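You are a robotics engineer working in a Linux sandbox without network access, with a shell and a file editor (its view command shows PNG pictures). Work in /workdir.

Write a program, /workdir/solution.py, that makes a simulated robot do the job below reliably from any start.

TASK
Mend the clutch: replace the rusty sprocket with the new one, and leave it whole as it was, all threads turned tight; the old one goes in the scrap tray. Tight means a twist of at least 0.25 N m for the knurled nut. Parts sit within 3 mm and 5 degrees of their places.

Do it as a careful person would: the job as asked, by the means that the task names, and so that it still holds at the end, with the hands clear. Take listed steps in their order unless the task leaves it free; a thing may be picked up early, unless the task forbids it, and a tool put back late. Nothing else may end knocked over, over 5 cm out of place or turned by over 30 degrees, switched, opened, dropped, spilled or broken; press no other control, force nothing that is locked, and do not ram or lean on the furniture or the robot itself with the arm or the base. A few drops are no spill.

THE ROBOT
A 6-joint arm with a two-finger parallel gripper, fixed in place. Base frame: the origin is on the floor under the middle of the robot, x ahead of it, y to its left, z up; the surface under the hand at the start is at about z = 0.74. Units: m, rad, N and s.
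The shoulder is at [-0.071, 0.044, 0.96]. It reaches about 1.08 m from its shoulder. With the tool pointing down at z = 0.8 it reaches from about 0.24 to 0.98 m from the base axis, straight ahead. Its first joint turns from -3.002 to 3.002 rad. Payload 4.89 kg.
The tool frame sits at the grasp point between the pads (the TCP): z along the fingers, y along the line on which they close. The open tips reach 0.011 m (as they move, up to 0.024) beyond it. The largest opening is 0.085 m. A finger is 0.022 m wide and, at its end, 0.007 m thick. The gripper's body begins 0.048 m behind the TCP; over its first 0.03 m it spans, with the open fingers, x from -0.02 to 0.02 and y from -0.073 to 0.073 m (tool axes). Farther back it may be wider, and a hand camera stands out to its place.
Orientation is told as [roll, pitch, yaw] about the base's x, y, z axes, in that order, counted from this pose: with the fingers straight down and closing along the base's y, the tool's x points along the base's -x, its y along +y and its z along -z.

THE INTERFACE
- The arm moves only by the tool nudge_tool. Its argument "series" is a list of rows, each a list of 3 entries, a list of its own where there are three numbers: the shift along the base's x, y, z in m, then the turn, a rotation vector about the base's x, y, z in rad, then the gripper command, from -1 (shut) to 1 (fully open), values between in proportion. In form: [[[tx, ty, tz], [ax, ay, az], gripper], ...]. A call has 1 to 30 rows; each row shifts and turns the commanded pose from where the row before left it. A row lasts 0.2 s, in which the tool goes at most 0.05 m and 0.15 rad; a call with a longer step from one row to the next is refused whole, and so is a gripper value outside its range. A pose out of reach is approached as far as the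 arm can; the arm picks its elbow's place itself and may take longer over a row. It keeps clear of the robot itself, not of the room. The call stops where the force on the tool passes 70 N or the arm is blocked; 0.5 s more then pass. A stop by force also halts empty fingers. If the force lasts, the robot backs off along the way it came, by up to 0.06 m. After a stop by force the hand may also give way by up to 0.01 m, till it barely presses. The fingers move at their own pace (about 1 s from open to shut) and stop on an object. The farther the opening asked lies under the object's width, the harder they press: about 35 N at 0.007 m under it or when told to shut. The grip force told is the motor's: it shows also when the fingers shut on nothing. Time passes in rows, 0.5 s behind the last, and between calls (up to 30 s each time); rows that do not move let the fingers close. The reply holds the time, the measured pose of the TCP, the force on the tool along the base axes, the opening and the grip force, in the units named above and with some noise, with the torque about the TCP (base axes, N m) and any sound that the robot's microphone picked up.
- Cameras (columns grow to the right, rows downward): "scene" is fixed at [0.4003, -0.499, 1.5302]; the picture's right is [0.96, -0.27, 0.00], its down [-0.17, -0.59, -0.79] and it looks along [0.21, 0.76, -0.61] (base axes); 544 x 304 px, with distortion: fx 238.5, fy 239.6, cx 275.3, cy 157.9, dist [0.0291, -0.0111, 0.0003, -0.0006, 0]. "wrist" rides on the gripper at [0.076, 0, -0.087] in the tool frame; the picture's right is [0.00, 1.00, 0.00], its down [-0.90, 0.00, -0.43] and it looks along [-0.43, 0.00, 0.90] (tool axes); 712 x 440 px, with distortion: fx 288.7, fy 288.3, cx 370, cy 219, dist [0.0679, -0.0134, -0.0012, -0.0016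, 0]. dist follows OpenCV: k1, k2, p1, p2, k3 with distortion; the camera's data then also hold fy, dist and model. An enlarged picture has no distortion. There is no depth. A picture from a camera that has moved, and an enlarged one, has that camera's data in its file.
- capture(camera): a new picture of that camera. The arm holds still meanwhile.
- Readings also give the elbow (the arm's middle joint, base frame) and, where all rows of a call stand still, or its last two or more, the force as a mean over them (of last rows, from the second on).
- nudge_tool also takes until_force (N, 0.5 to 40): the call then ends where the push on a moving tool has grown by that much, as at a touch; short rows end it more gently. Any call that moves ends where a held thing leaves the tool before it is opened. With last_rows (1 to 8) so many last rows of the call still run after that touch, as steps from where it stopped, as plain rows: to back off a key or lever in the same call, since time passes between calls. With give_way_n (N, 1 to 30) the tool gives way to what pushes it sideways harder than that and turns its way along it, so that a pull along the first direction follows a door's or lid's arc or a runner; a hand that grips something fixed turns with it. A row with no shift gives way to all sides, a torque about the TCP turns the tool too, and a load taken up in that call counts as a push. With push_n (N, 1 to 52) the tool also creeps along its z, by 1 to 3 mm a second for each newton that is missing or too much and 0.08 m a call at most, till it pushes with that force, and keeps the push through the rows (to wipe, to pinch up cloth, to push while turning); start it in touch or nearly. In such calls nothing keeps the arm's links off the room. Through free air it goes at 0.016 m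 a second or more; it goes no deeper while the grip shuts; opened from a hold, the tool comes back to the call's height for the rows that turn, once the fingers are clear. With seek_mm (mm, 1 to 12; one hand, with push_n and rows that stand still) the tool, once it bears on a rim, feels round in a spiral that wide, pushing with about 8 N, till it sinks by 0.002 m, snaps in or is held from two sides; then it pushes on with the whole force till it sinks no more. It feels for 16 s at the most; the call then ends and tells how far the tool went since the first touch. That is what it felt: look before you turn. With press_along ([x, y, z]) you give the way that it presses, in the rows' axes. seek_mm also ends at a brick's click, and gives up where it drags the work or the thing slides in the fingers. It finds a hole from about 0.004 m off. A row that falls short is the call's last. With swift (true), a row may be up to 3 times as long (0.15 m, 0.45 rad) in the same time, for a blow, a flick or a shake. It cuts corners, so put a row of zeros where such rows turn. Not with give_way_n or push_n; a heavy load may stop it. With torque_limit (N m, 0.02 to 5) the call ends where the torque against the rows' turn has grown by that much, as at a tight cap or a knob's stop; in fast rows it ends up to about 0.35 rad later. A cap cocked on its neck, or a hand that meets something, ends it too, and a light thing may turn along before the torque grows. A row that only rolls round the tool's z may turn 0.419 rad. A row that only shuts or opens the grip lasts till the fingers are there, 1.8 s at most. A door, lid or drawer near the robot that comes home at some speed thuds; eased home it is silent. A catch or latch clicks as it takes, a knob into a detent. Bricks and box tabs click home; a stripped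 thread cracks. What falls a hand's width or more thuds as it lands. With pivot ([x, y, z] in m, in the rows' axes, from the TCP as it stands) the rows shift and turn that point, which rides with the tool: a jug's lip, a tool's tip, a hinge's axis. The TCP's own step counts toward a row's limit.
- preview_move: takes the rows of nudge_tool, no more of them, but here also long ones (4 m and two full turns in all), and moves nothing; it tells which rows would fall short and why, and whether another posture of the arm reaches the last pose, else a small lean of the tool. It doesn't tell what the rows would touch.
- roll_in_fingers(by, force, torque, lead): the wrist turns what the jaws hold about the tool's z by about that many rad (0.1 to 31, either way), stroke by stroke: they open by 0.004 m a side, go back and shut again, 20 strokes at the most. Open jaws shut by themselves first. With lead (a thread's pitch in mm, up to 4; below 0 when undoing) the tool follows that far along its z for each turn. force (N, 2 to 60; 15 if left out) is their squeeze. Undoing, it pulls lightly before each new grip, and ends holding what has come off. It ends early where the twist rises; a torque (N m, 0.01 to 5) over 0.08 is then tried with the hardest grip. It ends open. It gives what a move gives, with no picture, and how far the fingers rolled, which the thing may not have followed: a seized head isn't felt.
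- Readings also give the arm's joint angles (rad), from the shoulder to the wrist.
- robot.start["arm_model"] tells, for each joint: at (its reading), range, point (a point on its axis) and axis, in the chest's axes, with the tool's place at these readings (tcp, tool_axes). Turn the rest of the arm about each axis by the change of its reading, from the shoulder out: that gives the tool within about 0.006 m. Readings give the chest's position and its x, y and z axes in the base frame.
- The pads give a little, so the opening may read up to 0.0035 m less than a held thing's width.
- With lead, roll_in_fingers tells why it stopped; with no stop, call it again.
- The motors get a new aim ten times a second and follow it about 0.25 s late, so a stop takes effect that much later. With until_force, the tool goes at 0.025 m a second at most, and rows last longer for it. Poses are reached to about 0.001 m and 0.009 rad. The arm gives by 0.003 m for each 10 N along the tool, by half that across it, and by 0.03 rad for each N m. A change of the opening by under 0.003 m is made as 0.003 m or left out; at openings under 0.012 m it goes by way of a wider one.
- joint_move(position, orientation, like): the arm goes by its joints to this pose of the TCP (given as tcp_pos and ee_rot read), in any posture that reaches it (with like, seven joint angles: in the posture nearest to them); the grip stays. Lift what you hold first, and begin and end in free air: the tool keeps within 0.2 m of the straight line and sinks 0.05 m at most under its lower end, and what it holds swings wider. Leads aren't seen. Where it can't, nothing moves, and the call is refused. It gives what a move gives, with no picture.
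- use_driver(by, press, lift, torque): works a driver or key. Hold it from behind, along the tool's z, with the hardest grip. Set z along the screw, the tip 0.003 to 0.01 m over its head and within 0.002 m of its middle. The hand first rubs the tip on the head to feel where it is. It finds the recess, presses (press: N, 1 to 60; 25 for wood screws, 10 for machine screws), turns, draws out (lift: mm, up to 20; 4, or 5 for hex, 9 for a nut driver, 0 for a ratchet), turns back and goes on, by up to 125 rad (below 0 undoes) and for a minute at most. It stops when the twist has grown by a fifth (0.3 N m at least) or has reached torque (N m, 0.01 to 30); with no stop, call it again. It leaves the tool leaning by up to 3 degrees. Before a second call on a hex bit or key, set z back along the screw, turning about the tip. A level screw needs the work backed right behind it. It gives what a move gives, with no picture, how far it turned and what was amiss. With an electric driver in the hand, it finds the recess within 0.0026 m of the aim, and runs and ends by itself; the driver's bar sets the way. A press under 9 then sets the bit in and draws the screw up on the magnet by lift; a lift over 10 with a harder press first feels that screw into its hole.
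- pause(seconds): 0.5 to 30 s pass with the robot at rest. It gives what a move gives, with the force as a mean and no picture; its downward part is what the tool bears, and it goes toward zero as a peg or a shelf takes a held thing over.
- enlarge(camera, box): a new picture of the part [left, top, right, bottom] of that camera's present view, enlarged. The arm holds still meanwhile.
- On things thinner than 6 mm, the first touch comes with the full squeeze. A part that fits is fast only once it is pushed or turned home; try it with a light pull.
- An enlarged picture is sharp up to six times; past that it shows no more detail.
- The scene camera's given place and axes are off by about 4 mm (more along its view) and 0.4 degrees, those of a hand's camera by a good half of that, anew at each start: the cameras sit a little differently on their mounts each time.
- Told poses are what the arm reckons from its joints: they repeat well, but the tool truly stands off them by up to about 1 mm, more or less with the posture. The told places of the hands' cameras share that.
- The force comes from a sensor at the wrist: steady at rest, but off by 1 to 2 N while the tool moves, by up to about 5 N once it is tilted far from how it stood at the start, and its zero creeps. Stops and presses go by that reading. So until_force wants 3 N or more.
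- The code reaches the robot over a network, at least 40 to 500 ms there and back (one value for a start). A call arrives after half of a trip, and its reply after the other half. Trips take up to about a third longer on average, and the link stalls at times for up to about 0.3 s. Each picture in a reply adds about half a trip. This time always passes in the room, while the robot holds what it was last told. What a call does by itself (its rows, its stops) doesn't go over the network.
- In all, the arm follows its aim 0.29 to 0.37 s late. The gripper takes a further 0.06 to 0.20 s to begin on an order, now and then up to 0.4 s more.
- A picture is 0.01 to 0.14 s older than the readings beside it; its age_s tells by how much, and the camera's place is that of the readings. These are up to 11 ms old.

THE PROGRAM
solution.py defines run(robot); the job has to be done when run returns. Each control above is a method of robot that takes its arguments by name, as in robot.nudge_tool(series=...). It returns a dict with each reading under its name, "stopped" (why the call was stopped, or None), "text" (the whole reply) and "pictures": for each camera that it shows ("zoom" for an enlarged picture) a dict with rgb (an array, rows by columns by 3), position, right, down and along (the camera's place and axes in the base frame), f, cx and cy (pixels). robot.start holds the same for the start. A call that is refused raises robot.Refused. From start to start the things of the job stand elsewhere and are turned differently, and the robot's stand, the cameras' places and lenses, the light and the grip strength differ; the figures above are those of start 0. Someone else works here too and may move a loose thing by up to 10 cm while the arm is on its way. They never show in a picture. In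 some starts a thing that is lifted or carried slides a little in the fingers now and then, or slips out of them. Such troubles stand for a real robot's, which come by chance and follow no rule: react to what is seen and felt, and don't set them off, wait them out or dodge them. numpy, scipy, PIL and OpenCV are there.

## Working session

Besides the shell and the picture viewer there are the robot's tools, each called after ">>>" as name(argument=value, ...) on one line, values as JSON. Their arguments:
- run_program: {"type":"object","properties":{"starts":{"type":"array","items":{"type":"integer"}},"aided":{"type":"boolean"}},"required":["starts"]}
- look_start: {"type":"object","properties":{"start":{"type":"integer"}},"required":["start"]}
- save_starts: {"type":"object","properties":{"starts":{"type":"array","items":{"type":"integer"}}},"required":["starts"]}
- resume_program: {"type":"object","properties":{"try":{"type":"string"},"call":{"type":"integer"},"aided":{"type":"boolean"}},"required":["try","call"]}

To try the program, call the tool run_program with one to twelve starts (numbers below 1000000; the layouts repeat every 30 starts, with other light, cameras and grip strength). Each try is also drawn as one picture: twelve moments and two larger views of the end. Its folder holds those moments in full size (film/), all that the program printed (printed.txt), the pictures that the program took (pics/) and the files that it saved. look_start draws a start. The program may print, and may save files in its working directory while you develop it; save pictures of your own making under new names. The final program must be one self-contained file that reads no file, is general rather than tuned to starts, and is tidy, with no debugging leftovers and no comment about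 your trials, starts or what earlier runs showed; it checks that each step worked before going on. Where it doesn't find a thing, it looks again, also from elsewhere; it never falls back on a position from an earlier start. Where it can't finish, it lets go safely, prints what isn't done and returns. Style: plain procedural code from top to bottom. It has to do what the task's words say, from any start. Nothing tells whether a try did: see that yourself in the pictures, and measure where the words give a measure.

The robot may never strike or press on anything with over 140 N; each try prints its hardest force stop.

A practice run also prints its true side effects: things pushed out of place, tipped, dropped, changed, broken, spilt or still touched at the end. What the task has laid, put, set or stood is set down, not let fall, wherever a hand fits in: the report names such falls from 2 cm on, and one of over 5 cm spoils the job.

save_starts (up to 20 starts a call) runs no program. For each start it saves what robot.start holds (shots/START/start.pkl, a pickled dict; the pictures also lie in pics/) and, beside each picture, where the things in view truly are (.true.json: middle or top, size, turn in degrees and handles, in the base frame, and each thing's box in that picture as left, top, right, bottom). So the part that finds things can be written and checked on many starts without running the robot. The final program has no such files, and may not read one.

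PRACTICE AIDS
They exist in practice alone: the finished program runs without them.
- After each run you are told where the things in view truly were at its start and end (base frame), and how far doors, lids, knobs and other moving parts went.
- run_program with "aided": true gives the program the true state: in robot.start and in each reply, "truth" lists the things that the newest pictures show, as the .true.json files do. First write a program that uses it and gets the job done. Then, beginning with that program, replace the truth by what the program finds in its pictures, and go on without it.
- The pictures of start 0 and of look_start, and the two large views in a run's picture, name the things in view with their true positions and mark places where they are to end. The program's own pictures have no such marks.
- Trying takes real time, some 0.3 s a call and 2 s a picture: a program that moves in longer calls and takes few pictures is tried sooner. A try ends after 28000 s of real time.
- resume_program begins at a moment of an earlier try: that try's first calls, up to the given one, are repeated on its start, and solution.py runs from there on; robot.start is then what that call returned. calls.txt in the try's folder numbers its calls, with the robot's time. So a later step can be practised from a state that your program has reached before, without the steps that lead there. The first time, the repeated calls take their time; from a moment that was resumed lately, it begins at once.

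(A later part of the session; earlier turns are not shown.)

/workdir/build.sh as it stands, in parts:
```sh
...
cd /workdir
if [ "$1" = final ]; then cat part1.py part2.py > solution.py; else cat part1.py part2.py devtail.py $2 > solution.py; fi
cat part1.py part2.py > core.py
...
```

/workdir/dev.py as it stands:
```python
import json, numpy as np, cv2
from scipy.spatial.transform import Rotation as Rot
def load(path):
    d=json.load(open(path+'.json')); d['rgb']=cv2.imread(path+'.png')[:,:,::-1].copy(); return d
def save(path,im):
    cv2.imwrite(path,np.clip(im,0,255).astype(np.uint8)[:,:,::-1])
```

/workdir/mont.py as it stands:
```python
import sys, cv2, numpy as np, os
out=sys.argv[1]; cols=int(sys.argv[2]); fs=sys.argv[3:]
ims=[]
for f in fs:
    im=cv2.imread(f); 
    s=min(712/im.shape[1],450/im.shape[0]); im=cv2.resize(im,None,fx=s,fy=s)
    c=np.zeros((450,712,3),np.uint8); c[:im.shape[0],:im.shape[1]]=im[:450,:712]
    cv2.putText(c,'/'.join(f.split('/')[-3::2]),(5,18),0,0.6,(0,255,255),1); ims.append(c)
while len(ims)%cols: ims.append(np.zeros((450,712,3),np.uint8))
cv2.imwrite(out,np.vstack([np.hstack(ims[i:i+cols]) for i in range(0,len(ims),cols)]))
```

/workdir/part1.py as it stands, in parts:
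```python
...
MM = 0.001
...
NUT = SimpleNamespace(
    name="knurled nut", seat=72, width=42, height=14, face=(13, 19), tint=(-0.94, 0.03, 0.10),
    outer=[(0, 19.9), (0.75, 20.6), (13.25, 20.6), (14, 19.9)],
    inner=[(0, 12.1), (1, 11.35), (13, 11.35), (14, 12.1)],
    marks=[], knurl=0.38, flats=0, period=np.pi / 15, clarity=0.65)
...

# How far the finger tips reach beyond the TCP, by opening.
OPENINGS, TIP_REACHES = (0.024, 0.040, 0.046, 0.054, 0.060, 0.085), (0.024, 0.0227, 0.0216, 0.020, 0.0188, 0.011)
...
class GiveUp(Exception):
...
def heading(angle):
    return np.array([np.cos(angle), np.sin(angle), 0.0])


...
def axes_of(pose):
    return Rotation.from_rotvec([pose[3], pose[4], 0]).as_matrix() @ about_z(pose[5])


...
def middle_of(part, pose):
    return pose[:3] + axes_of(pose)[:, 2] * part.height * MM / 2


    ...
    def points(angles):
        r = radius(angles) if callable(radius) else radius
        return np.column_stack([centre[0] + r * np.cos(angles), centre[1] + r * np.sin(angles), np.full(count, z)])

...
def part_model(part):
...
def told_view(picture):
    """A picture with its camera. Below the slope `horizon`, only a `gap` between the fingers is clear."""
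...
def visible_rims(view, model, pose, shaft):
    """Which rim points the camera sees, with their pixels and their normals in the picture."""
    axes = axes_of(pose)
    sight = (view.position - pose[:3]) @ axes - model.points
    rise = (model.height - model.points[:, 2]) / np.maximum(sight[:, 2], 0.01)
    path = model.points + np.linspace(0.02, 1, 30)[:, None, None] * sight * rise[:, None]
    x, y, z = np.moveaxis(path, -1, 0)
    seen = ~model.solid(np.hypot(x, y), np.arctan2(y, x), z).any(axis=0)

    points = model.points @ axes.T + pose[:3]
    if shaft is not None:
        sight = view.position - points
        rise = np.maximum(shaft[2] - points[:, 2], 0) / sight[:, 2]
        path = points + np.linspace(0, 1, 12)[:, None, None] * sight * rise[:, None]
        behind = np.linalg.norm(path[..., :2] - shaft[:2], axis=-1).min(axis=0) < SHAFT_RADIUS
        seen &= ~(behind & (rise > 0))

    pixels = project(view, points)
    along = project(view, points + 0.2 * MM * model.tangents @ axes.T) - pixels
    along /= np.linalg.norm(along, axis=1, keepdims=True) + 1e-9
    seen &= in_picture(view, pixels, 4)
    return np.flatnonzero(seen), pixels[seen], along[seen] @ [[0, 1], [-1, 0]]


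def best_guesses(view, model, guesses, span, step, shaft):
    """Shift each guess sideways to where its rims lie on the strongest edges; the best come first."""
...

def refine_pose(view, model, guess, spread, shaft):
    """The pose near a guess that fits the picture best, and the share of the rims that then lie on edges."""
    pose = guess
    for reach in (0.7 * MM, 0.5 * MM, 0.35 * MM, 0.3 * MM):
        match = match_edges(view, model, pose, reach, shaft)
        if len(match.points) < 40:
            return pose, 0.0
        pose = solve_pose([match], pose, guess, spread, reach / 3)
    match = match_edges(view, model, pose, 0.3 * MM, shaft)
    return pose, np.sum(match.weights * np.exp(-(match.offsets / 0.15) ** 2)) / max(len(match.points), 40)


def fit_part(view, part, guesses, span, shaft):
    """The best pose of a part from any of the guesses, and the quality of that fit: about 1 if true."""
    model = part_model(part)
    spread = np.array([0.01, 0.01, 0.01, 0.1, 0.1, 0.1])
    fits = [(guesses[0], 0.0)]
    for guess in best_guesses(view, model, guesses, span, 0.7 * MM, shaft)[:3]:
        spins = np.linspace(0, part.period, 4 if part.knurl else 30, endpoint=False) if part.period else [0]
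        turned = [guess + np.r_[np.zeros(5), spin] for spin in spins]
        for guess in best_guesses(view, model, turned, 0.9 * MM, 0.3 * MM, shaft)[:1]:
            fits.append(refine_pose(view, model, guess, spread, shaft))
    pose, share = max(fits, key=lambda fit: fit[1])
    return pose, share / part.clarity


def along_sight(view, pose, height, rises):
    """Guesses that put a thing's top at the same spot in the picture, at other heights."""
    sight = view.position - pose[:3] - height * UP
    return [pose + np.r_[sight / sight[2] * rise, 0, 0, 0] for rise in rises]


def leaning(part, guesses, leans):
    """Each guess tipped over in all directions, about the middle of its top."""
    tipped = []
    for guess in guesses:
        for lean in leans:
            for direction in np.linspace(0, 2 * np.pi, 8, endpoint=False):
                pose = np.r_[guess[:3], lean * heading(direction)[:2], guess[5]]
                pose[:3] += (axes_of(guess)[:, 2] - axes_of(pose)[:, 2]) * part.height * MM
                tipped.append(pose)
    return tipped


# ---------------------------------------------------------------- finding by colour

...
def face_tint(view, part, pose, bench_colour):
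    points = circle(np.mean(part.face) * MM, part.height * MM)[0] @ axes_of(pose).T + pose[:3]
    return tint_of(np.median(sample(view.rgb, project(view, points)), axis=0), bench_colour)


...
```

>>> run_program(starts=[1,6,11,15], aided=true)

```text
start 1: the program ran to its end; ended at 602 s after 425 calls; force stops 0; side effects: none; picture: runs/021_start1/film.png
truly, at the start (base frame, m): new sprocket middle [0.77, 0.57, 0.764], turned 0.0 degrees; pressure plate middle [0.58, 0.6, 0.794], turned 0.0 degrees; disc spring pack middle [0.58, 0.6, 0.806], turned 0.0 degrees; knurled nut middle [0.58, 0.6, 0.819], turned 0.0 degrees; rusty sprocket middle [0.58, 0.6, 0.785], turned 0.0 degrees; scrap tray top [0.43, 0.462, 0.744], turned 36.0 degrees; scrap tray middle [0.43, 0.462, 0.754], turned 36.0 degrees
truly, at the end (base frame, m): new sprocket middle [0.77, 0.57, 0.764], turned 0.0 degrees; pressure plate middle [0.58, 0.6, 0.794], turned 0.0 degrees; disc spring pack middle [0.58, 0.6, 0.806], turned 0.0 degrees; knurled nut middle [0.583, 0.509, 0.761], turned 115.0 degrees; rusty sprocket middle [0.58, 0.6, 0.785], turned 0.0 degrees; scrap tray top [0.43, 0.462, 0.744], turned 36.0 degrees; scrap tray middle [0.43, 0.462, 0.754], turned 36.0 degrees; leaflet middle [0.503, 0.782, 0.873], turned -5.0 degrees
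Trying again: the knurled nut slipped out of the fingers.
Trying again: the knurled nut isn't to be seen.
Trying again: the knurled nut isn't to be seen.
Trying again: the knurled nut isn't to be seen.
Trying again: the knurled nut isn't to be seen.
Trying again: the knurled nut isn't to be seen.
Trying again: the knurled nut isn't to be seen.
Trying again: the knurled nut isn't to be seen.
Trying again: the knurled nut isn't to be seen.
Trying again: the knurled nut isn't to be seen.
Trying again: the knurled nut isn't to be seen.
Trying again: the knurled nut isn't to be seen.
Stopping: the knurled nut can't be brought to its place. Not done: take off the knurled nut; take off the disc spring pack; take off the pressure plate; put the rusty sprocket in the scrap tray; put on the new sprocket; put on the pressure plate; put on the disc spring pack; screw the knurled nut tight; see that the rusty sprocket is still in the tray.

start 6: the program ran to its end; ended at 40 s after 18 calls; force stops 0; side effects: none; picture: runs/021_start6/film.png
truly, at the start (base frame, m): new sprocket middle [0.57, -0.67, 0.764], turned -90.0 degrees; pressure plate middle [0.6, -0.48, 0.794], turned -90.0 degrees; disc spring pack middle [0.6, -0.48, 0.806], turned -90.0 degrees; knurled nut middle [0.6, -0.48, 0.819], turned -90.0 degrees; rusty sprocket middle [0.6, -0.48, 0.785], turned -90.0 degrees; scrap tray top [0.547, -0.251, 0.744], turned -111.0 degrees; scrap tray middle [0.547, -0.251, 0.754], turned -111.0 degrees
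truly, at the end (base frame, m): new sprocket middle [0.57, -0.67, 0.764], turned -90.0 degrees; pressure plate middle [0.6, -0.48, 0.794], turned -90.0 degrees; disc spring pack middle [0.6, -0.48, 0.806], turned -90.0 degrees; knurled nut middle [0.6, -0.48, 0.819], turned -90.0 degrees; rusty sprocket middle [0.6, -0.48, 0.785], turned -90.0 degrees; scrap tray top [0.547, -0.251, 0.744], turned -111.0 degrees; leaflet middle [0.757, -0.54, 0.873], turned -86.0 degrees; scrap tray middle [0.547, -0.251, 0.754], turned -111.0 degrees
Stopping: the top of the nut isn't felt where it is seen. Not done: measure the clutch; take off the knurled nut; take off the disc spring pack; take off the pressure plate; put the rusty sprocket in the scrap tray; put on the new sprocket; put on the pressure plate; put on the disc spring pack; screw the knurled nut tight; see that the rusty sprocket is still in the tray.

start 11: the program ran to its end; ended at 556 s after 256 calls; force stops 0; side effects: none; picture: runs/021_start11/film.png
truly, at the start (base frame, m): new sprocket middle [0.67, 0.57, 0.764], turned 0.0 degrees; pressure plate middle [0.48, 0.6, 0.794], turned 0.0 degrees; disc spring pack middle [0.48, 0.6, 0.806], turned 0.0 degrees; knurled nut middle [0.48, 0.6, 0.819], turned 0.0 degrees; rusty sprocket middle [0.48, 0.6, 0.785], turned 0.0 degrees; scrap tray top [0.348, 0.528, 0.744], turned 14.0 degrees
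truly, at the end (base frame, m): new sprocket middle [0.48, 0.6, 0.785], turned 0.0 degrees; pressure plate middle [0.48, 0.6, 0.795], turned 0.0 degrees; disc spring pack middle [0.48, 0.6, 0.806], turned 0.0 degrees; knurled nut middle [0.48, 0.6, 0.819], turned 165.0 degrees; rusty sprocket middle [0.344, 0.531, 0.748], turned -10.0 degrees; scrap tray top [0.348, 0.528, 0.744], turned 14.0 degrees; scrap tray middle [0.348, 0.528, 0.754], turned 14.0 degrees
The clutch is mended.

start 15: the program ran to its end; ended at 713 s after 291 calls; force stops 0; side effects: none; picture: runs/021_start15/film.png
truly, at the start (base frame, m): new sprocket middle [0.071, -0.877, 0.764], turned -135.0 degrees; pressure plate middle [0.226, -0.764, 0.794], turned -135.0 degrees; disc spring pack middle [0.226, -0.764, 0.806], turned -135.0 degrees; knurled nut middle [0.226, -0.764, 0.819], turned -135.0 degrees; rusty sprocket middle [0.226, -0.764, 0.785], turned -135.0 degrees; scrap tray top [0.29, -0.505, 0.744], turned -140.0 degrees; scrap tray middle [0.29, -0.505, 0.754], turned -140.0 degrees
truly, at the end (base frame, m): new sprocket middle [0.227, -0.764, 0.785], turned -135.0 degrees; pressure plate middle [0.226, -0.764, 0.795], turned -135.0 degrees; disc spring pack middle [0.226, -0.763, 0.806], turned -134.0 degrees; knurled nut middle [0.226, -0.764, 0.819], turned 17.0 degrees; rusty sprocket middle [0.29, -0.507, 0.748], turned -135.0 degrees; scrap tray top [0.29, -0.505, 0.744], turned -140.0 degrees; scrap tray middle [0.29, -0.505, 0.754], turned -140.0 degrees
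Trying again: the disc spring pack is no longer where it was.
The clutch is mended.
```

```bash
cd /workdir && head -c 5000 runs/021_start1/trace.txt | cut -c1-220; echo ------; cat runs/021_start6/trace.txt | cut -c1-220
```

```text
#4 clutch [ 580.3  603.1  739.8   -0.9   -4.6 3143.9] 0.76
#6 clutch [ 578.1  602.   740.1    3.7   -2.3 3141.6] 0.83
#8 clutch [ 578.5  597.6  739.4    2.    -1.7 3143.4] 0.85
#10 clutch [ 582.   602.1  739.7   -2.3   -1.1 3140.5] 0.86
#12 clutch [ 578.1  601.8  739.6    3.5   -3.1 3143.8] 0.86
#18    nudge [580.3 600.6 850.1] [-0.002, 0.002, 1.576] F [0.0, 1.0, 1.0] T [-0.16, 0.02, -0.01] 0.0236 row 19: touch   
#19 calibrated [ 580.3  600.   740.1    0.    -0.  3140.8] [580.3 599.9 821.6] [-76.9  -1.9  87.6] [139.93689 154.57332 166.27481]
#19 == knurled nut lay_aside 30.6
#21 tray [427.3 465.  740.1   0.    0.  610.9] [0.43, 0.462, 0.754]
#21 spot [598.3 486.  740.1]
#23 measure knurle  [ 580.3  599.8  812.2   -3.6   -3.3 3165.2] [(1.1, [-1.16, 0.03, 0.12])] ('true-', array([ 0.3, -0.2,  0.2]), 0)
#33    nudge [580.1 599.6 835.8] [0.0, 0.0, 1.576] F [-1.2, -0.7, 0.1] T [-0.05, -0.17, 0.04] 0.042 row 5: touch a  
#35    roll_ [580.6 599.9 836. ] [0.005, 0.002, 2.374] F [-0.3, 0.4, 0.1] T [-0.05, -0.04, -0.01] 0.0632   -0.803
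#40    nudge [580.1 600.  837.5] [0.002, -0.005, 3.053] F [-0.5, -0.9, -1.4] T [0.11, -0.08, 0.03] 0.042 row 5: touch a  
#46    nudge [579.7 600.  838.7] [0.002, -0.001, 3.058] F [-0.9, -0.1, 0.8] T [0.11, 0.02, 0.01] 0.0416 row 5: touch a  
#52    nudge [579.9 600.1 840.3] [-0.002, 0.004, 3.058] F [0.3, 0.8, -0.1] T [-0.03, 0.01, 0.01] 0.042 row 7: touch a  
#58    nudge [580.2 599.9 841.9] [0.0, 0.002, 3.056] F [-0.8, -0.2, -0.9] T [-0.06, -0.01, 0.01] 0.042 row 6: touch a  
#65 picked knurle [  0.2  -0.  -23.6] 0.0416
#66    nudge [596.8 491.8 863.4] [-0.007, -0.002, 1.653] F [0.1, 0.0, -0.4] T [0.01, 0.03, -0.02] 0.0092 row 11: the held thing left the tool; the command ['heard: thud'] 
#66 get_clear <run_path>.Setback: the knurled nut slipped out of the fingers
#69 tray [424.3 462.  740.1   0.    0.  610.9] [0.43, 0.462, 0.754]
#69 spot [655.3 504.  740.1]
#71 measure knurle  None [(0.34, [-1.23, -0.19, 0.5]), (0.42, [-1.21, -0.18, 0.49])] 
#73 tray [427.3 465.  740.1   0.    0.  610.9] [0.43, 0.462, 0.754]
#73 guesses knurle [array([582.3, 714. ]), array([666.3, 708. ]), array([594.3, 516. ])]
#74 measure knurle  None [(0.13, [-0.64, -0.11, 0.25]), (0.18, [-0.63, -0.1, 0.25])] 
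#75 measure knurle  None [(0.15, [-0.59, -0.11, 0.24]), (0.19, [-0.59, -0.12, 0.25])] 
#76 measure knurle  None [(0.22, [-0.4, 0.04, 0.04]), (0.24, [-0.41, 0.0, -0.0])] 
#78 measure knurle  None [(0.34, [-1.02, -0.1, 0.3]), (0.37, [-1.32, -0.2, 0.51])] 
#80 tray [430.3 465.  740.1   0.    0.  610.9] [0.43, 0.462, 0.754]
#80 guesses knurle [array([594.3, 514. ]), array([460.3, 726. ]), array([668.3, 704. ])]
#81 measure knurle  None [(0.19, [-0.37, 0.02, 0.01]), (0.24, [-0.43, 0.02, 0.01])] 
#82 measure knurle  None [(0.17, [-0.59, -0.19, 0.26]), (0.17, [-0.58, -0.18, 0.26])] 
#83 measure knurle  None [(0.17, [-0.66, -0.1, 0.24]), (0.18, [-0.68, -0.11, 0.26])] 
#85 tray [430.3 462.  740.1   0.    0.  610.9] [0.43, 0.462, 0.754]
#85 guesses knurle [array([586.3, 510. ]), array([482.3, 724. ]), array([442.3, 746. ])]
#86 measure knurle  None [(0.31, [-1.28, -0.02, 0.06]), (0.36, [-1.02, 0.03, 0.1])] 
#87 measure knurle  None [(0.17, [-0.49, -0.18, 0.26]), (0.19, [-0.64, -0.05, 0.21])] 
#88 measure knurle  None [(0.14, [-0.65, -0.18, 0.27]), (0.18, [-0.65, -0.19, 0.27])] 
#90 measure knurle  None [(0.32, [-1.31, -0.18, 0.5]), (0.34, [-1.37, -0.21, 0.5])] 
#91    nudge [ 772.6  484.  1044.6] [-0.008, 0.002, 1.574] F [0.1, 0.7, 0.1] T [-0.09, 0.03, -0.02] 0.0852  ['out of reach, approached as far as the arm can: row 10 (row 10: joint 3 at its end (1 is a'] 
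#92 tray [433.3 471.  740.1   0.    0.  610.9] [0.43, 0.462, 0.754]
#92 guesses knurle [array([582.3, 510. ]), array([648.3, 798. ]), array([656.3, 706. ])]
#93 measure knurle  None [(0.25, [-1.04, -0.01, 0.1]), (0.28, [-1.09, 0.05, 0.11])] 
#94 measure knurle  None [(0.14, [-0.75, -0.11, 0.23]), (0.15, [-0.77, -0.11, 0.25])] 
#95 measure knurle  None [(0.16, [-0.75, -0.11, 0.25]), (0.2, [-0.76, -0.11, 0.24])] 
#97 tray [427.3 465.  740.1   0.    0.  610.9] [0.43, 0.462, 0.754]
#97 guesses knurle [array([592.3, 514. ]), array([666.3, 708. ]), array([628.3, 714. ])]
#98 measure knurle  None [(0.21, [-0.36, -0.01, -0.01]), (0.25, [-0.4, 0.01, 0.01])] 
#99 measure knurle  None [(0.15, [-0.72, -0.12, 0.25]), (0.2, [-0.73, -0.1, 0.25])] 
#100 measure knurle  None [(0.19, [-0.68, -0.02, 0.23]), (0.27, [-0.49, 0.15, 0.07])] 
#102 measure knurle  None [(0.33, [-1.21, -0.2, 0.48]), (0.4, [-1.22, -0.19, 0.48])] 
#102 get_clear <run_path>.Setback: the knurled nut isn't to be seen
#105 tray [427.3 465.  740.1   0.    0.  610.9] [0.43, 0.462, 0.754]
#105 guesses knurle [array([584.3, 714. ]), array([594.3, 514. ]), array([666.3, 708. ])]
#106 measure knurle  None [(0.14, [-0.66, -0.11, 0.25]), (0.18, [-0.66, -0.1, 0.24])] 
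#107 measure knurle  None [(0.23, [-0.32, 0.02, 0.01]), (0.26, [-0.36, 0.02, 0.02])] 
#108 measure knurle  None [(0.15, [-0.67, -0.11, 0.25]), (0.19,
------
#4 clutch [ 601.7 -480.3  739.1    2.8   -0.  1569.9] 0.58
#6 clutch [ 601.4 -479.6  738.7    2.6    1.8 1570.2] 0.72
#8 clutch [ 600.9 -478.3  738.7    0.2    1.9 1571.2] 0.74
#10 clutch [ 599.9 -480.5  739.     1.6    0.  1568.6] 0.77
#12 clutch [ 600.7 -479.3  739.1    2.1    0.  1573.7] 0.75
#16 get_clear NoneType: None
```

View /workdir/runs/021_start1/film.png

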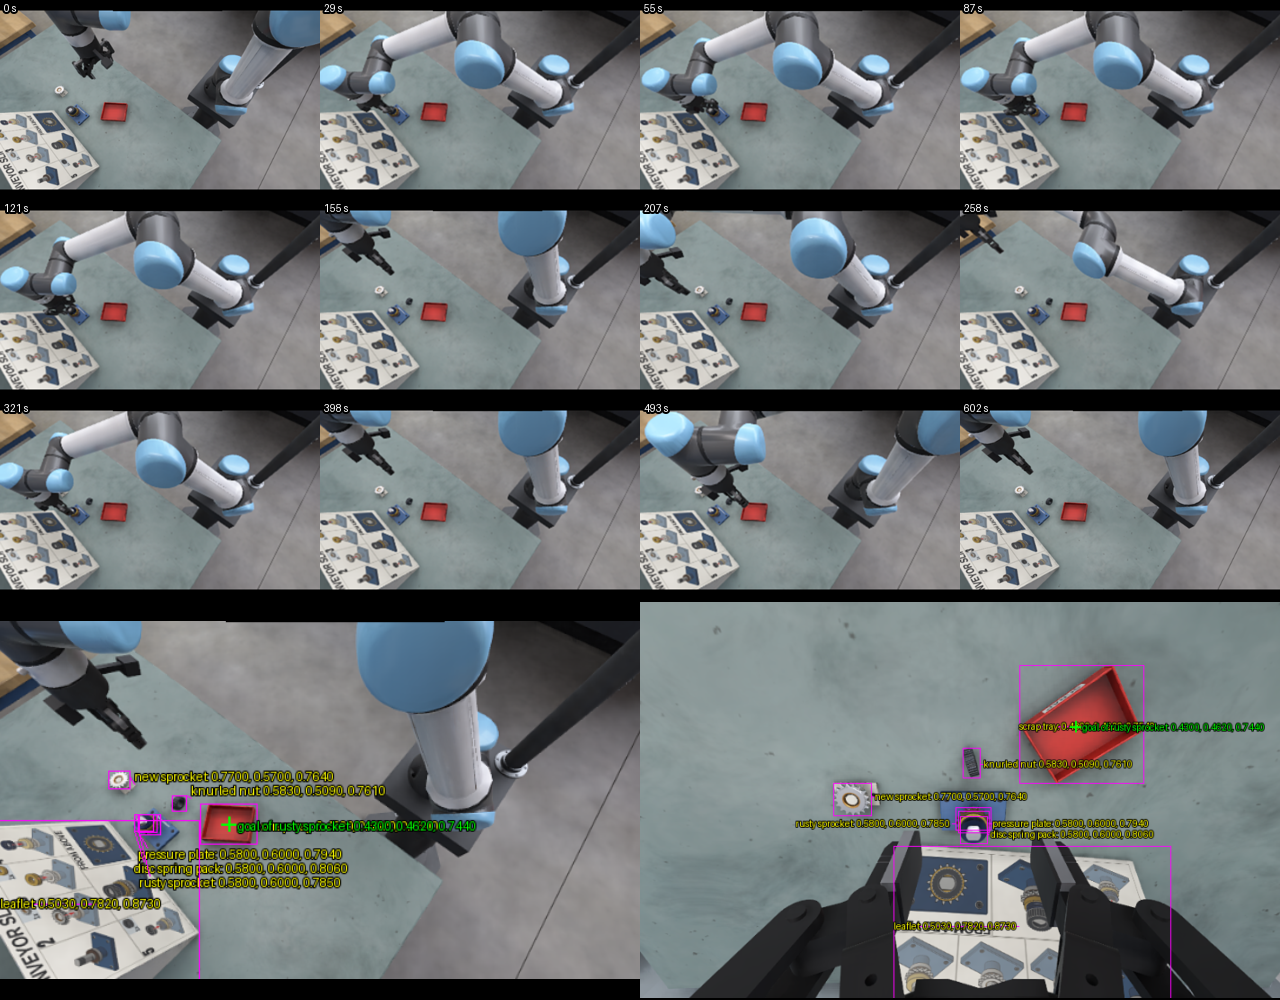

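View /workdir/runs/021_start6/film.png

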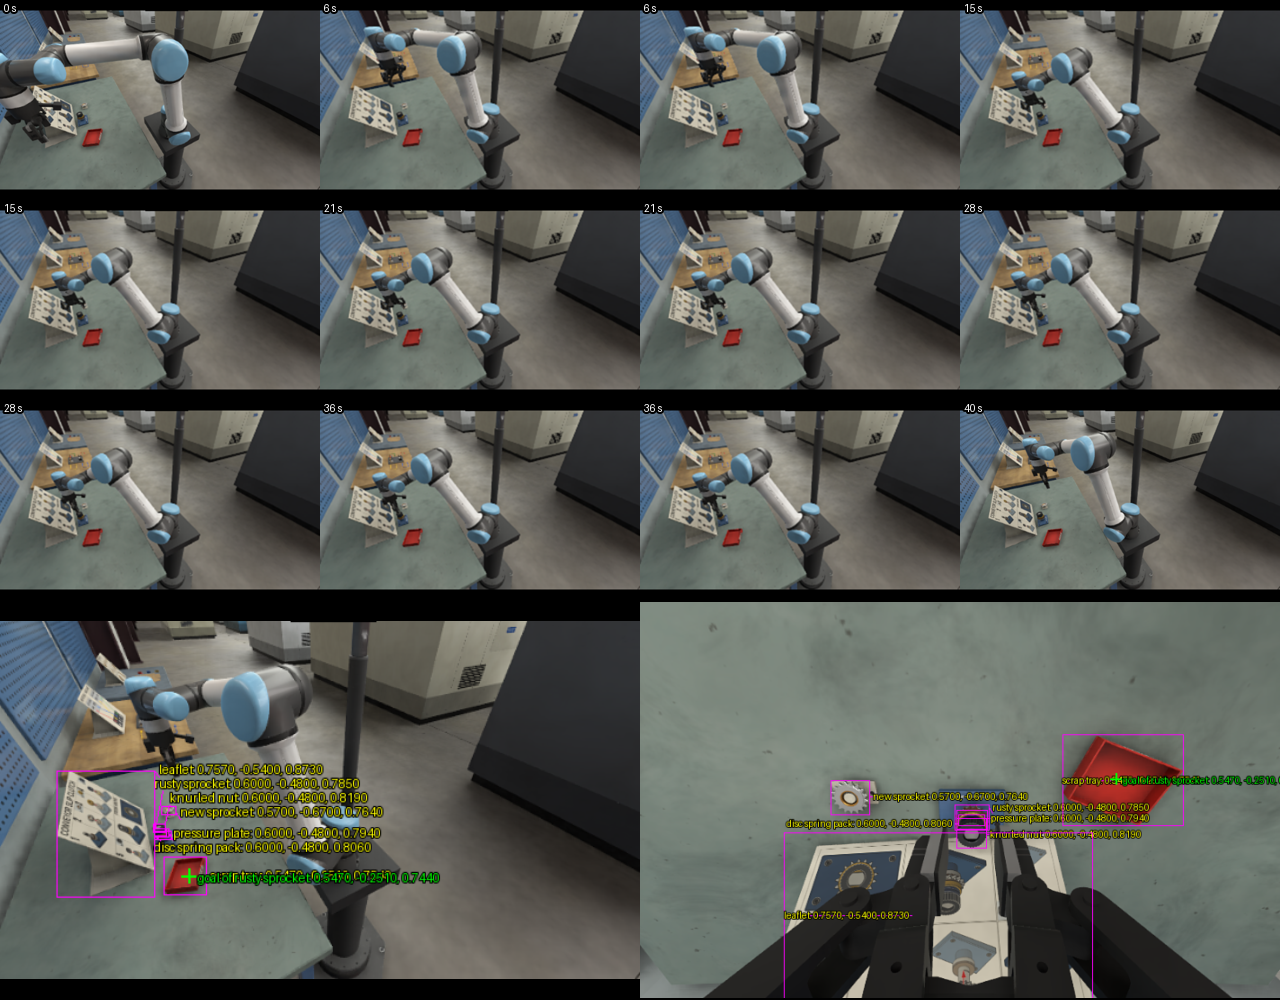

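```bash
cd /workdir && cat runs/021_start6/calls.txt; cat runs/021_start6/printed.txt | cut -c1-200; for s in 11 15; do echo == $s; grep -E "clutch|calibr|None|aligned|slide|heard|roll|yaw" runs/021_start$s/trace.txt | cut -c1-170; done
```

```text
1 2.2 s nudge_tool
2 6.0 s nudge_tool
3 6.4 s capture
4 7.4 s enlarge
5 10.5 s nudge_tool
6 10.9 s enlarge
7 14.7 s nudge_tool
8 15.1 s enlarge
9 20.9 s nudge_tool
10 21.3 s enlarge
11 25.1 s nudge_tool
12 25.5 s enlarge
13 28.0 s nudge_tool
14 29.2 s nudge_tool
15 30.4 s nudge_tool
16 36.1 s nudge_tool
17 37.3 s nudge_tool
18 39.9 s nudge_tool
Stopping: the top of the nut isn't felt where it is seen. Not done: measure the clutch; take off the knurled nut; take off the disc spring pack; take off the pressure plate; put the rusty sprocket in 
== 11
#4 clutch [ 479.3  596.2  738.7   -6.5    0.7 3139. ] 0.54
#6 clutch [ 480.3  598.2  738.3   -0.9    1.  3141.5] 0.71
#8 clutch [ 482.7  600.6  738.6    0.3   -1.1 3143.5] 0.77
#10 clutch [ 477.9  600.1  738.4    1.9    0.  3143.5] 0.76
#12 clutch [ 480.6  597.9  738.7    1.6    0.  3141.7] 0.72
#17 calibrated [ 480.2  600.3  740.4    0.    -0.  3138.4] [480.2 600.3 821.9] [-73.4   0.7  89.2] [116.41574 122.29432 117.67417]
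#28    roll_ [480.7 600.5 836.3] [0.01, 0.003, 2.37] F [-0.1, -0.1, -0.2] T [0.01, 0.0, 0.01] 0.0632   -0.803
#110 yaw -10
#134 aligned [-0.   0.3  3.9] offset [  0.    0.  -21.2] [-0.002, -0.003, 1.569]
#137 slide True [ 0.  -0.2 -0.3]
#153 aligned [-0.   0.1  3.5] offset [ -0.2   0.  -24. ] [0.0, 0.002, 1.578]
#156 slide True [ 0.1  0.4 -0.4]
#174 aligned [-0.2 -0.1  4.6] offset [ -0.2   0.  -25. ] [0.005, 0.002, 1.567]
#177 slide True [ 0.2  0.1 -0.8]
#198 aligned [0.  0.1 3.6] offset [  0.    0.  -23.7] [-0.003, 0.002, 1.567]
#200 slide True [0.  0.  0.2]
#247    roll_ [480.3 600.  836.3] [0.0, -0.002, 1.449] F [0.0, -0.4, -0.2] T [0.04, 0.0, -0.02] 0.0632 the twist at the wrist rose to the torque asked for  0.524
#254 get_clear NoneType: None
== 15
#4 clutch [ 227.6 -766.8  738.4   -1.9   -3.3  778.3] 0.74
#6 clutch [ 229.2 -765.3  737.9   -0.7   -5.4  782.9] 0.81
#8 clutch [ 227.6 -761.6  737.3    2.6    1.   784.2] 0.84
#10 clutch [ 225.  -766.1  737.4   -3.8    1.5  781. ] 0.86
#12 clutch [ 228.9 -764.9  737.7   -1.9   -5.8  782.8] 0.84
#17 calibrated [ 226.5 -763.8  740.    -0.     0.   788.5] [ 226.5 -763.8  821.5] [-77.   -0.1  90.2] [108.214325 117.93202  114.4557  ]
#29    roll_ [ 226.6 -764.   836. ] [0.016, 0.004, 0.009] F [0.4, -0.4, 0.8] T [0.06, 0.05, 0.01] 0.0631   -0.803
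#144 aligned [ 0.3 -0.   4.4] offset [ -0.6   0.  -21. ] [-0.002, 0.002, -0.792]
#147 slide True [-0.  -0.1  0.1]
#169 aligned [-0.1  0.3  4. ] offset [  0.3   0.  -23.4] [-0.004, 0.004, -0.793]
#172 slide True [-0.1 -0.1  0. ]
#180 measure disc s  None [(0.02, [-0.12, -0.02, 0.01]), (0.03, [-0.11, -0.02, 0.01])] 
#183 measure disc s  None [(0.03, [0.0, -0.02, -0.0]), (0.03, [-0.02, -0.02, 0.01])] 
#212 aligned [-0.4  0.4  4.1] offset [ -0.1   0.  -24.8] [0.003, 0.002, -0.792]
#215 slide True [-0.1  0.2 -0.5]
#230 aligned [-0.1 -0.2  4.1] offset [ -0.5   0.  -24.2] [0.003, 0.002, -0.792]
#232 slide True [ 0.  -0.   0.3]
#281    roll_ [ 226.4 -763.9  836. ] [-0.002, -0.002, -2.335] F [0.4, 0.2, 2.1] T [-0.01, 0.08, 0.0] 0.0616   1.501
#282    roll_ [ 226.4 -763.8  836.1] [0.0, -0.002, -2.391] F [0.0, 0.2, 2.2] T [-0.02, 0.02, 0.02] 0.062 the twist at the wrist rose to the torque asked for  0.0
#289 get_clear NoneType: None
```

```bash
cd /workdir && cat > /tmp/x1.py <<'EOF'

def run(robot):
    print(robot.start['text'][:600])
    r = robot.nudge_tool(series=[[[0,0,-0.0007],[0,0,0],2*0.024/0.085-1]]*23, until_force=4)
    print(r['text'][:900])
    r = robot.pause(seconds=0.6)
    print(r['text'][:500])
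    robot.enlarge(camera='wrist', box=[250,150,490,300])
EOF
cp /tmp/x1.py solution.py
```

```text
(no output)
```

>>> resume_program(try="021_start6", call=15)

```text
start 6: the program ran to its end; ended at 38 s after 3 calls; force stops 0; side effects: none; picture: runs/022_start6/film.png
truly, at the start (base frame, m): new sprocket middle [0.57, -0.67, 0.764], turned -90.0 degrees; pressure plate middle [0.6, -0.48, 0.794], turned -90.0 degrees; disc spring pack middle [0.6, -0.48, 0.806], turned -90.0 degrees; knurled nut middle [0.6, -0.48, 0.819], turned -90.0 degrees; rusty sprocket middle [0.6, -0.48, 0.785], turned -90.0 degrees; scrap tray top [0.547, -0.251, 0.744], turned -111.0 degrees; scrap tray middle [0.547, -0.251, 0.754], turned -111.0 degrees
truly, at the end (base frame, m): new sprocket middle [0.57, -0.67, 0.764], turned -90.0 degrees; pressure plate middle [0.6, -0.48, 0.794], turned -90.0 degrees; disc spring pack middle [0.6, -0.48, 0.806], turned -90.0 degrees; knurled nut middle [0.6, -0.48, 0.819], turned -90.0 degrees; rusty sprocket middle [0.6, -0.48, 0.785], turned -90.0 degrees; scrap tray top [0.547, -0.251, 0.744], turned -111.0 degrees; leaflet middle [0.757, -0.54, 0.873], turned -86.0 degrees; scrap tray middle [0.547, -0.251, 0.754], turned -111.0 degrees
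clock: 30.4
tcp_pos: [0.6, -0.4789, 0.875]
ee_rot: [0.0, -0.002, 0.002]
ft_force: [0.2, -0.2, -0.1]
torque: [0.03, 0.01, -0.01]
width: 0.0239
gripper_force: 0.0
joint angles: [-0.913, 0.658, 0.0, 1.386, 2.047, 1.569, -0.915]
elbow: [0.225, -0.202, 1.2959]
joints allow a turn about the tool's z of: [3.84, -2.094]
chest position: [-0.0002, 0.0001, 0.96]
chest axes: [[1.0, 0.0, 0.0], [0.0, 1.0, 0.0], [0.0, 0.0, 1.0]]
clock: 36.1
tcp_pos: [0.6002, -0.48, 0.859]
ee_rot: [0.0, -0.002, 0.002]
ft_force: [0.1, 0.3, 0.1]
torque: [-0.05, 0.0, 0.01]
width: 0.0239
gripper_force: 0.1
joint angles: [-0.913, 0.679, 0.0, 1.398, 2.077, 1.569, -0.915]
elbow: [0.229, -0.2071, 1.2908]
joints allow a turn about the tool's z of: [3.84, -2.094]
chest position: [-0.0002, 0.0001, 0.96]
chest axes: [[1.0, 0.0, 0.0], [0.0, 1.0, 0.0], [0.0, 0.0, 1.0]]
clock: 37.5
tcp_pos: [0.6002, -0.48, 0.859]
ee_rot: [0.0, -0.002, 0.002]
ft_force: [0.2, 0.3, 0.1]
mean force: [0.24, 0.28, 0.16]
torque: [-0.04, 0.0, 0.01]
width: 0.0239
gripper_force: 0.1
joint angles: [-0.913, 0.679, 0.0, 1.398, 2.077, 1.569, -0.915]
elbow: [0.229, -0.2071, 1.2908]
chest position: [-0.0002, 0.0001, 0.96]
chest axes: [[1.0, 0.0, 0.0], [0.0, 1.0, 0.0], [0.0, 0.0, 1.0]]
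```

```bash
cd /workdir && ls runs/021_start1/pics | sed -n 1,70p | grep png | tr '\n' ' '; cd runs/021_start1/pics; python3 ../../../mont.py /workdir/m.png 3 073_wrist.png 076_zoom.png 081_zoom.png 086_zoom.png 093_zoom.png 098_zoom.png 2>&1 | tail -1
```

```text
000_scene.png 000_wrist.png 003_wrist.png 004_zoom.png 007_zoom.png 009_zoom.png 012_zoom.png 014_zoom.png 025_wrist.png 028_zoom.png 088_wrist.png 090_zoom.png 093_wrist.png 094_zoom.png 095_zoom.png 096_zoom.png 098_zoom.png 101_wrist.png 102_zoom.png 103_zoom.png 104_zoom.png 106_wrist.png 107_zoom.png 108_zoom.png 109_zoom.png 112_zoom.png 114_wrist.png 115_zoom.png 116_zoom.png 117_zoom.png 120_wrist.png 121_zoom.png 122_zoom.png 123_zoom.png 125_zoom.png AttributeError: 'NoneType' object has no attribute 'shape'
```

```bash
cd /workdir/runs/021_start1/pics; python3 ../../../mont.py /workdir/m.png 3 093_wrist.png 096_zoom.png 102_zoom.png 107_zoom.png 115_zoom.png 121_zoom.png 2>&1 | tail -1
```

```text
(no output)
```

View /workdir/m.png

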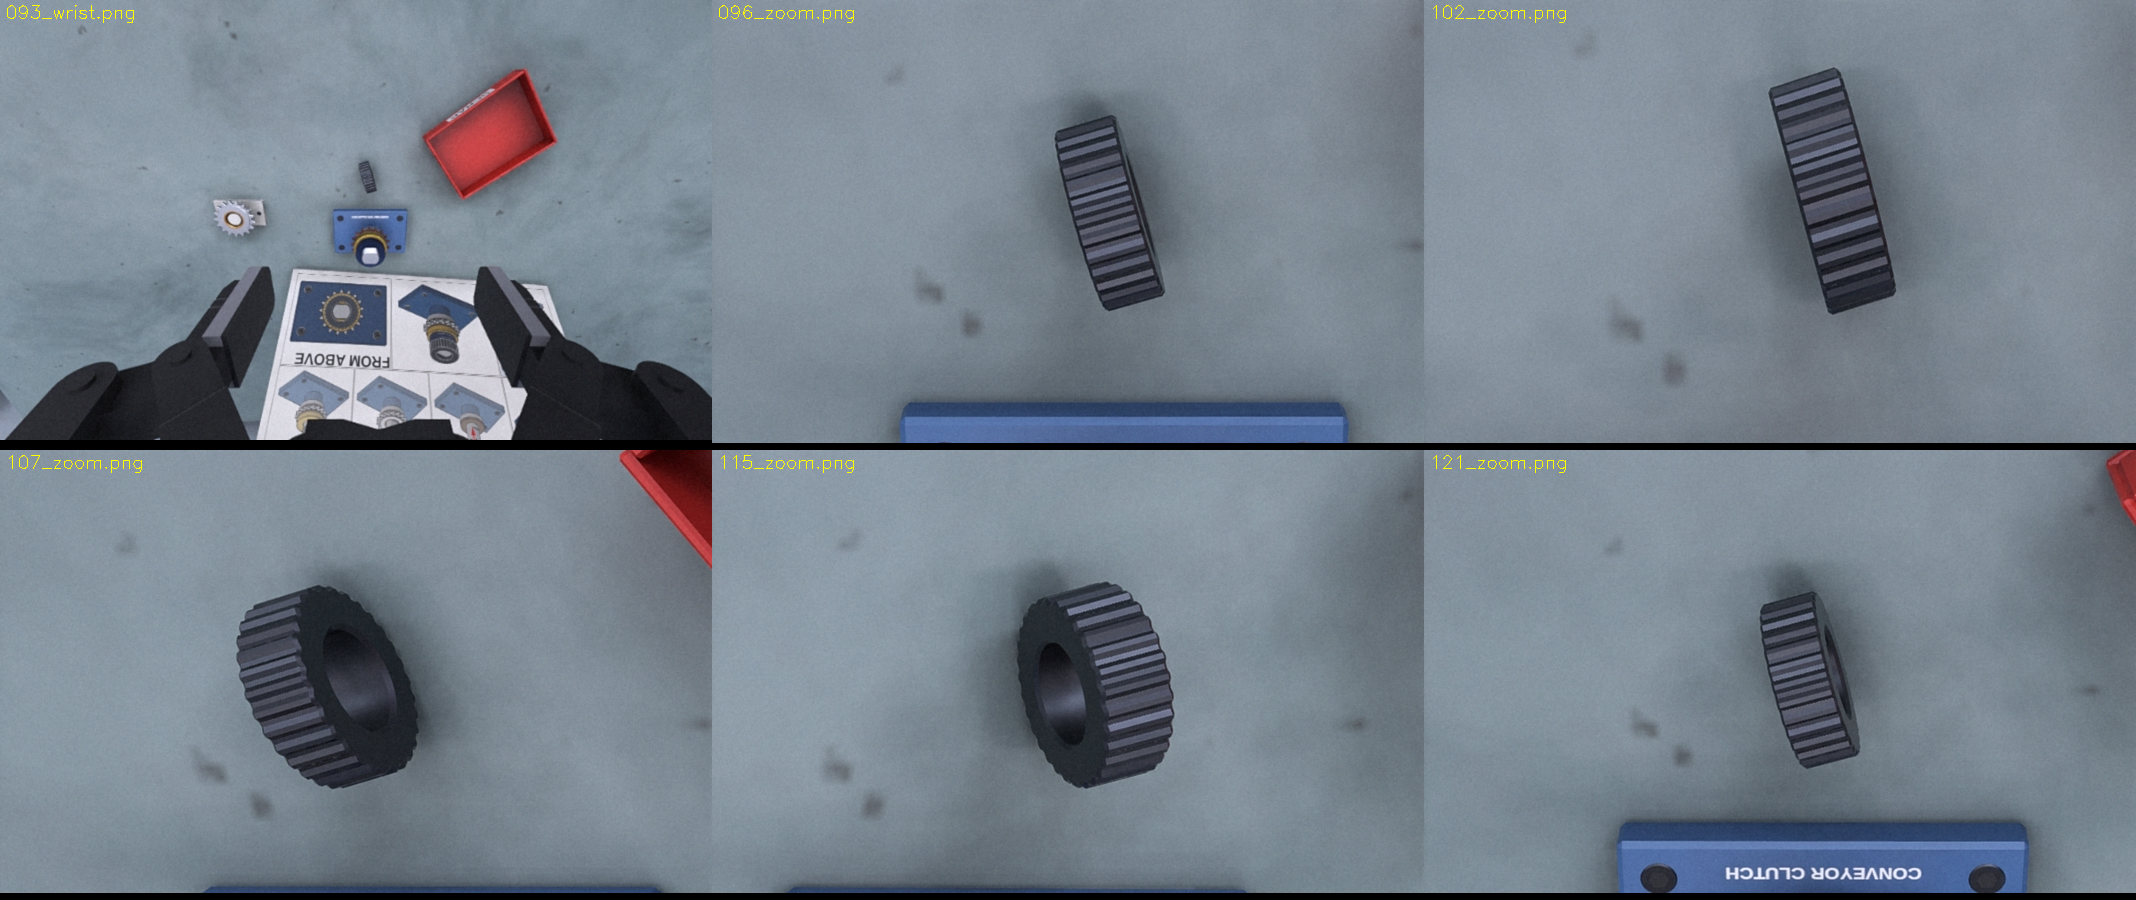

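```bash
cd /workdir && python3 - <<'EOF'
p=open('part1.py').read()
def rep(a,b):
    global p
    assert p.count(a)==1,(p.count(a),a)
    p=p.replace(a,b)
rep('''    rise = (model.height - model.points[:, 2]) / np.maximum(sight[:, 2], 0.01)
''','''    rise = np.where(sight[:, 2] > 0, model.height - model.points[:, 2], model.points[:, 2])
    rise /= np.maximum(np.abs(sight[:, 2]), 0.01)
''')
rep('''def refine_pose(view, model, guess, spread, shaft):
    """The pose near a guess that fits the picture best, and the share of the rims that then lie on edges."""
    pose = guess
    for reach in (0.7 * MM, 0.5 * MM, 0.35 * MM, 0.3 * MM):
''','''def refine_pose(view, model, guess, spread, shaft, first_reach=0.7 * MM):
    """The pose near a guess that fits the picture best, and the share of the rims that then lie on edges."""
    pose = guess
    for reach in first_reach * np.array([1, 0.7, 0.5, 0.43]):
''')
rep('''    model = part_model(part)
    spread = np.array([0.01, 0.01, 0.01, 0.1, 0.1, 0.1])
    fits''','''    model = part_model(part)
    fits''')
rep("fits.append(refine_pose(view, model, guess, spread, shaft))\n    pose, share = max","fits.append(refine_pose(view, model, guess, PART_SPREAD, shaft))\n    pose, share = max")
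a=p.index('def leaning('); b=p.index('# ---------------------------------------------------------------- finding by colour')
p=p[:a]+'''def tipped_guesses(view, part, guesses, most):
    """Each guess tipped about its middle, by up to so much. Those that would be seen edge-on are left out."""
    tipped = []
    for guess in guesses:
        middle = middle_of(part, guess)
        sight = (view.position - middle) / np.linalg.norm(view.position - middle)
        for lean in np.arange(most, 0.1, -0.17):
            for direction in np.linspace(0, 2 * np.pi, int(37 * np.sin(lean)), endpoint=False):
                pose = np.r_[np.zeros(3), lean * heading(direction)[:2], guess[5]]
                pose[:3] = middle - middle_of(part, pose)
                if abs(sight @ axes_of(pose)[:, 2]) > 0.3:
                    tipped.append(pose)
    return tipped


def fit_tipped_part(view, part, guesses, span, most, shaft):
    """Like fit_part, for a part that leans on something or stands on its rim."""
    model = part_model(part)
    rough = best_guesses(view, model, tipped_guesses(view, part, guesses, most), span, 1.6 * MM, shaft)[:8]
    near = [refine_pose(view, model, guess, PART_SPREAD, shaft, 2.2 * MM)[0] for guess in rough]
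    return fit_part(view, part, near or guesses, 0.7 * MM, shaft)


'''+p[b:]
rep('''# How far the finger tips''','''PART_SPREAD = np.array([0.01, 0.01, 0.01, 0.1, 0.1, 0.1])

# How far the finger tips''')
open('part1.py','w').write(p)
EOF
cat > t13.py <<'EOF'
from part1 import *
from dev import load,save
import time,sys
np.set_printoptions(suppress=True,linewidth=200,legacy='1.25')
for n in ('096','102','107','115','121','094','095','108','109'):
    v=told_view(load('runs/021_start1/pics/%s_zoom'%n))
    d=v.axes@np.r_[(np.array([356,220])-v.centre)/v.focal,1]
    top=v.position+d*(0.754-v.position[2])/d[2]
    g=np.r_[top[:2],.74,0,0,0]
    t=time.time()
    p,q=fit_tipped_part(v,NUT,along_sight(v,g,.014,(0.012,)),0.018,np.pi/2,np.array([.58,.6,.8215]))
    s=v.position-p[:3]; s/=np.linalg.norm(s)
    print(n,np.round(top*1e3),np.round(middle_of(NUT,p)*1e3,1),np.round(axes_of(p)[:,2],2),'q %.2f'%q,'face %.2f'%(s@axes_of(p)[:,2]),np.round(face_tint(v,NUT,p,np.array([140,154,166.])),2),'t %.1f'%(time.time()-t))
EOF
python3 t13.py
```

```text
096 [592. 515. 754.] [585.9 511.6 760.8] [-0.77 -0.61  0.19] q 0.35 face 0.39 [-0.52  0.05  0.06] t 1.2
102 [593. 516. 754.] [584.1 514.2 747.8] [-0.93  0.1   0.35] q 0.29 face 0.38 [-0.54  0.06  0.05] t 1.2
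107 [579. 509. 754.] [581.6 511.2 761.4] [0.96 0.28 0.03] q 0.89 face -0.47 [-0.95  0.05  0.09] t 1.2
115 [584. 510. 754.] [582.1 511.2 761.2] [0.96 0.28 0.03] q 1.01 face 0.39 [-1.22 -0.04  0.04] t 1.2
121 [589. 513. 754.] [576.4 518.3 749.4] [0.83 0.03 0.56] q 0.32 face 0.50 [-0.78  0.04  0.07] t 1.1
094 [580. 709. 754.] [571.5 689.3 749.8] [0.01 0.91 0.41] q 0.32 face -0.21 [ 0.32  0.09 -0.03] t 1.2
095 [662. 704. 754.] [646.6 680.7 753.4] [0.03 0.91 0.41] q 0.31 face -0.21 [ 0.3   0.09 -0.03] t 1.1
108 [477. 719. 754.] [456.3 685.6 767.3] [0.16 0.9  0.42] q 0.30 face -0.22 [ 0.36  0.1  -0.03] t 1.2
109 [439. 740. 754.] [429.1 730.4 773.6] [0.32 0.53 0.78] q 0.22 face 0.21 [-0.63 -0.19  0.27] t 1.1
```

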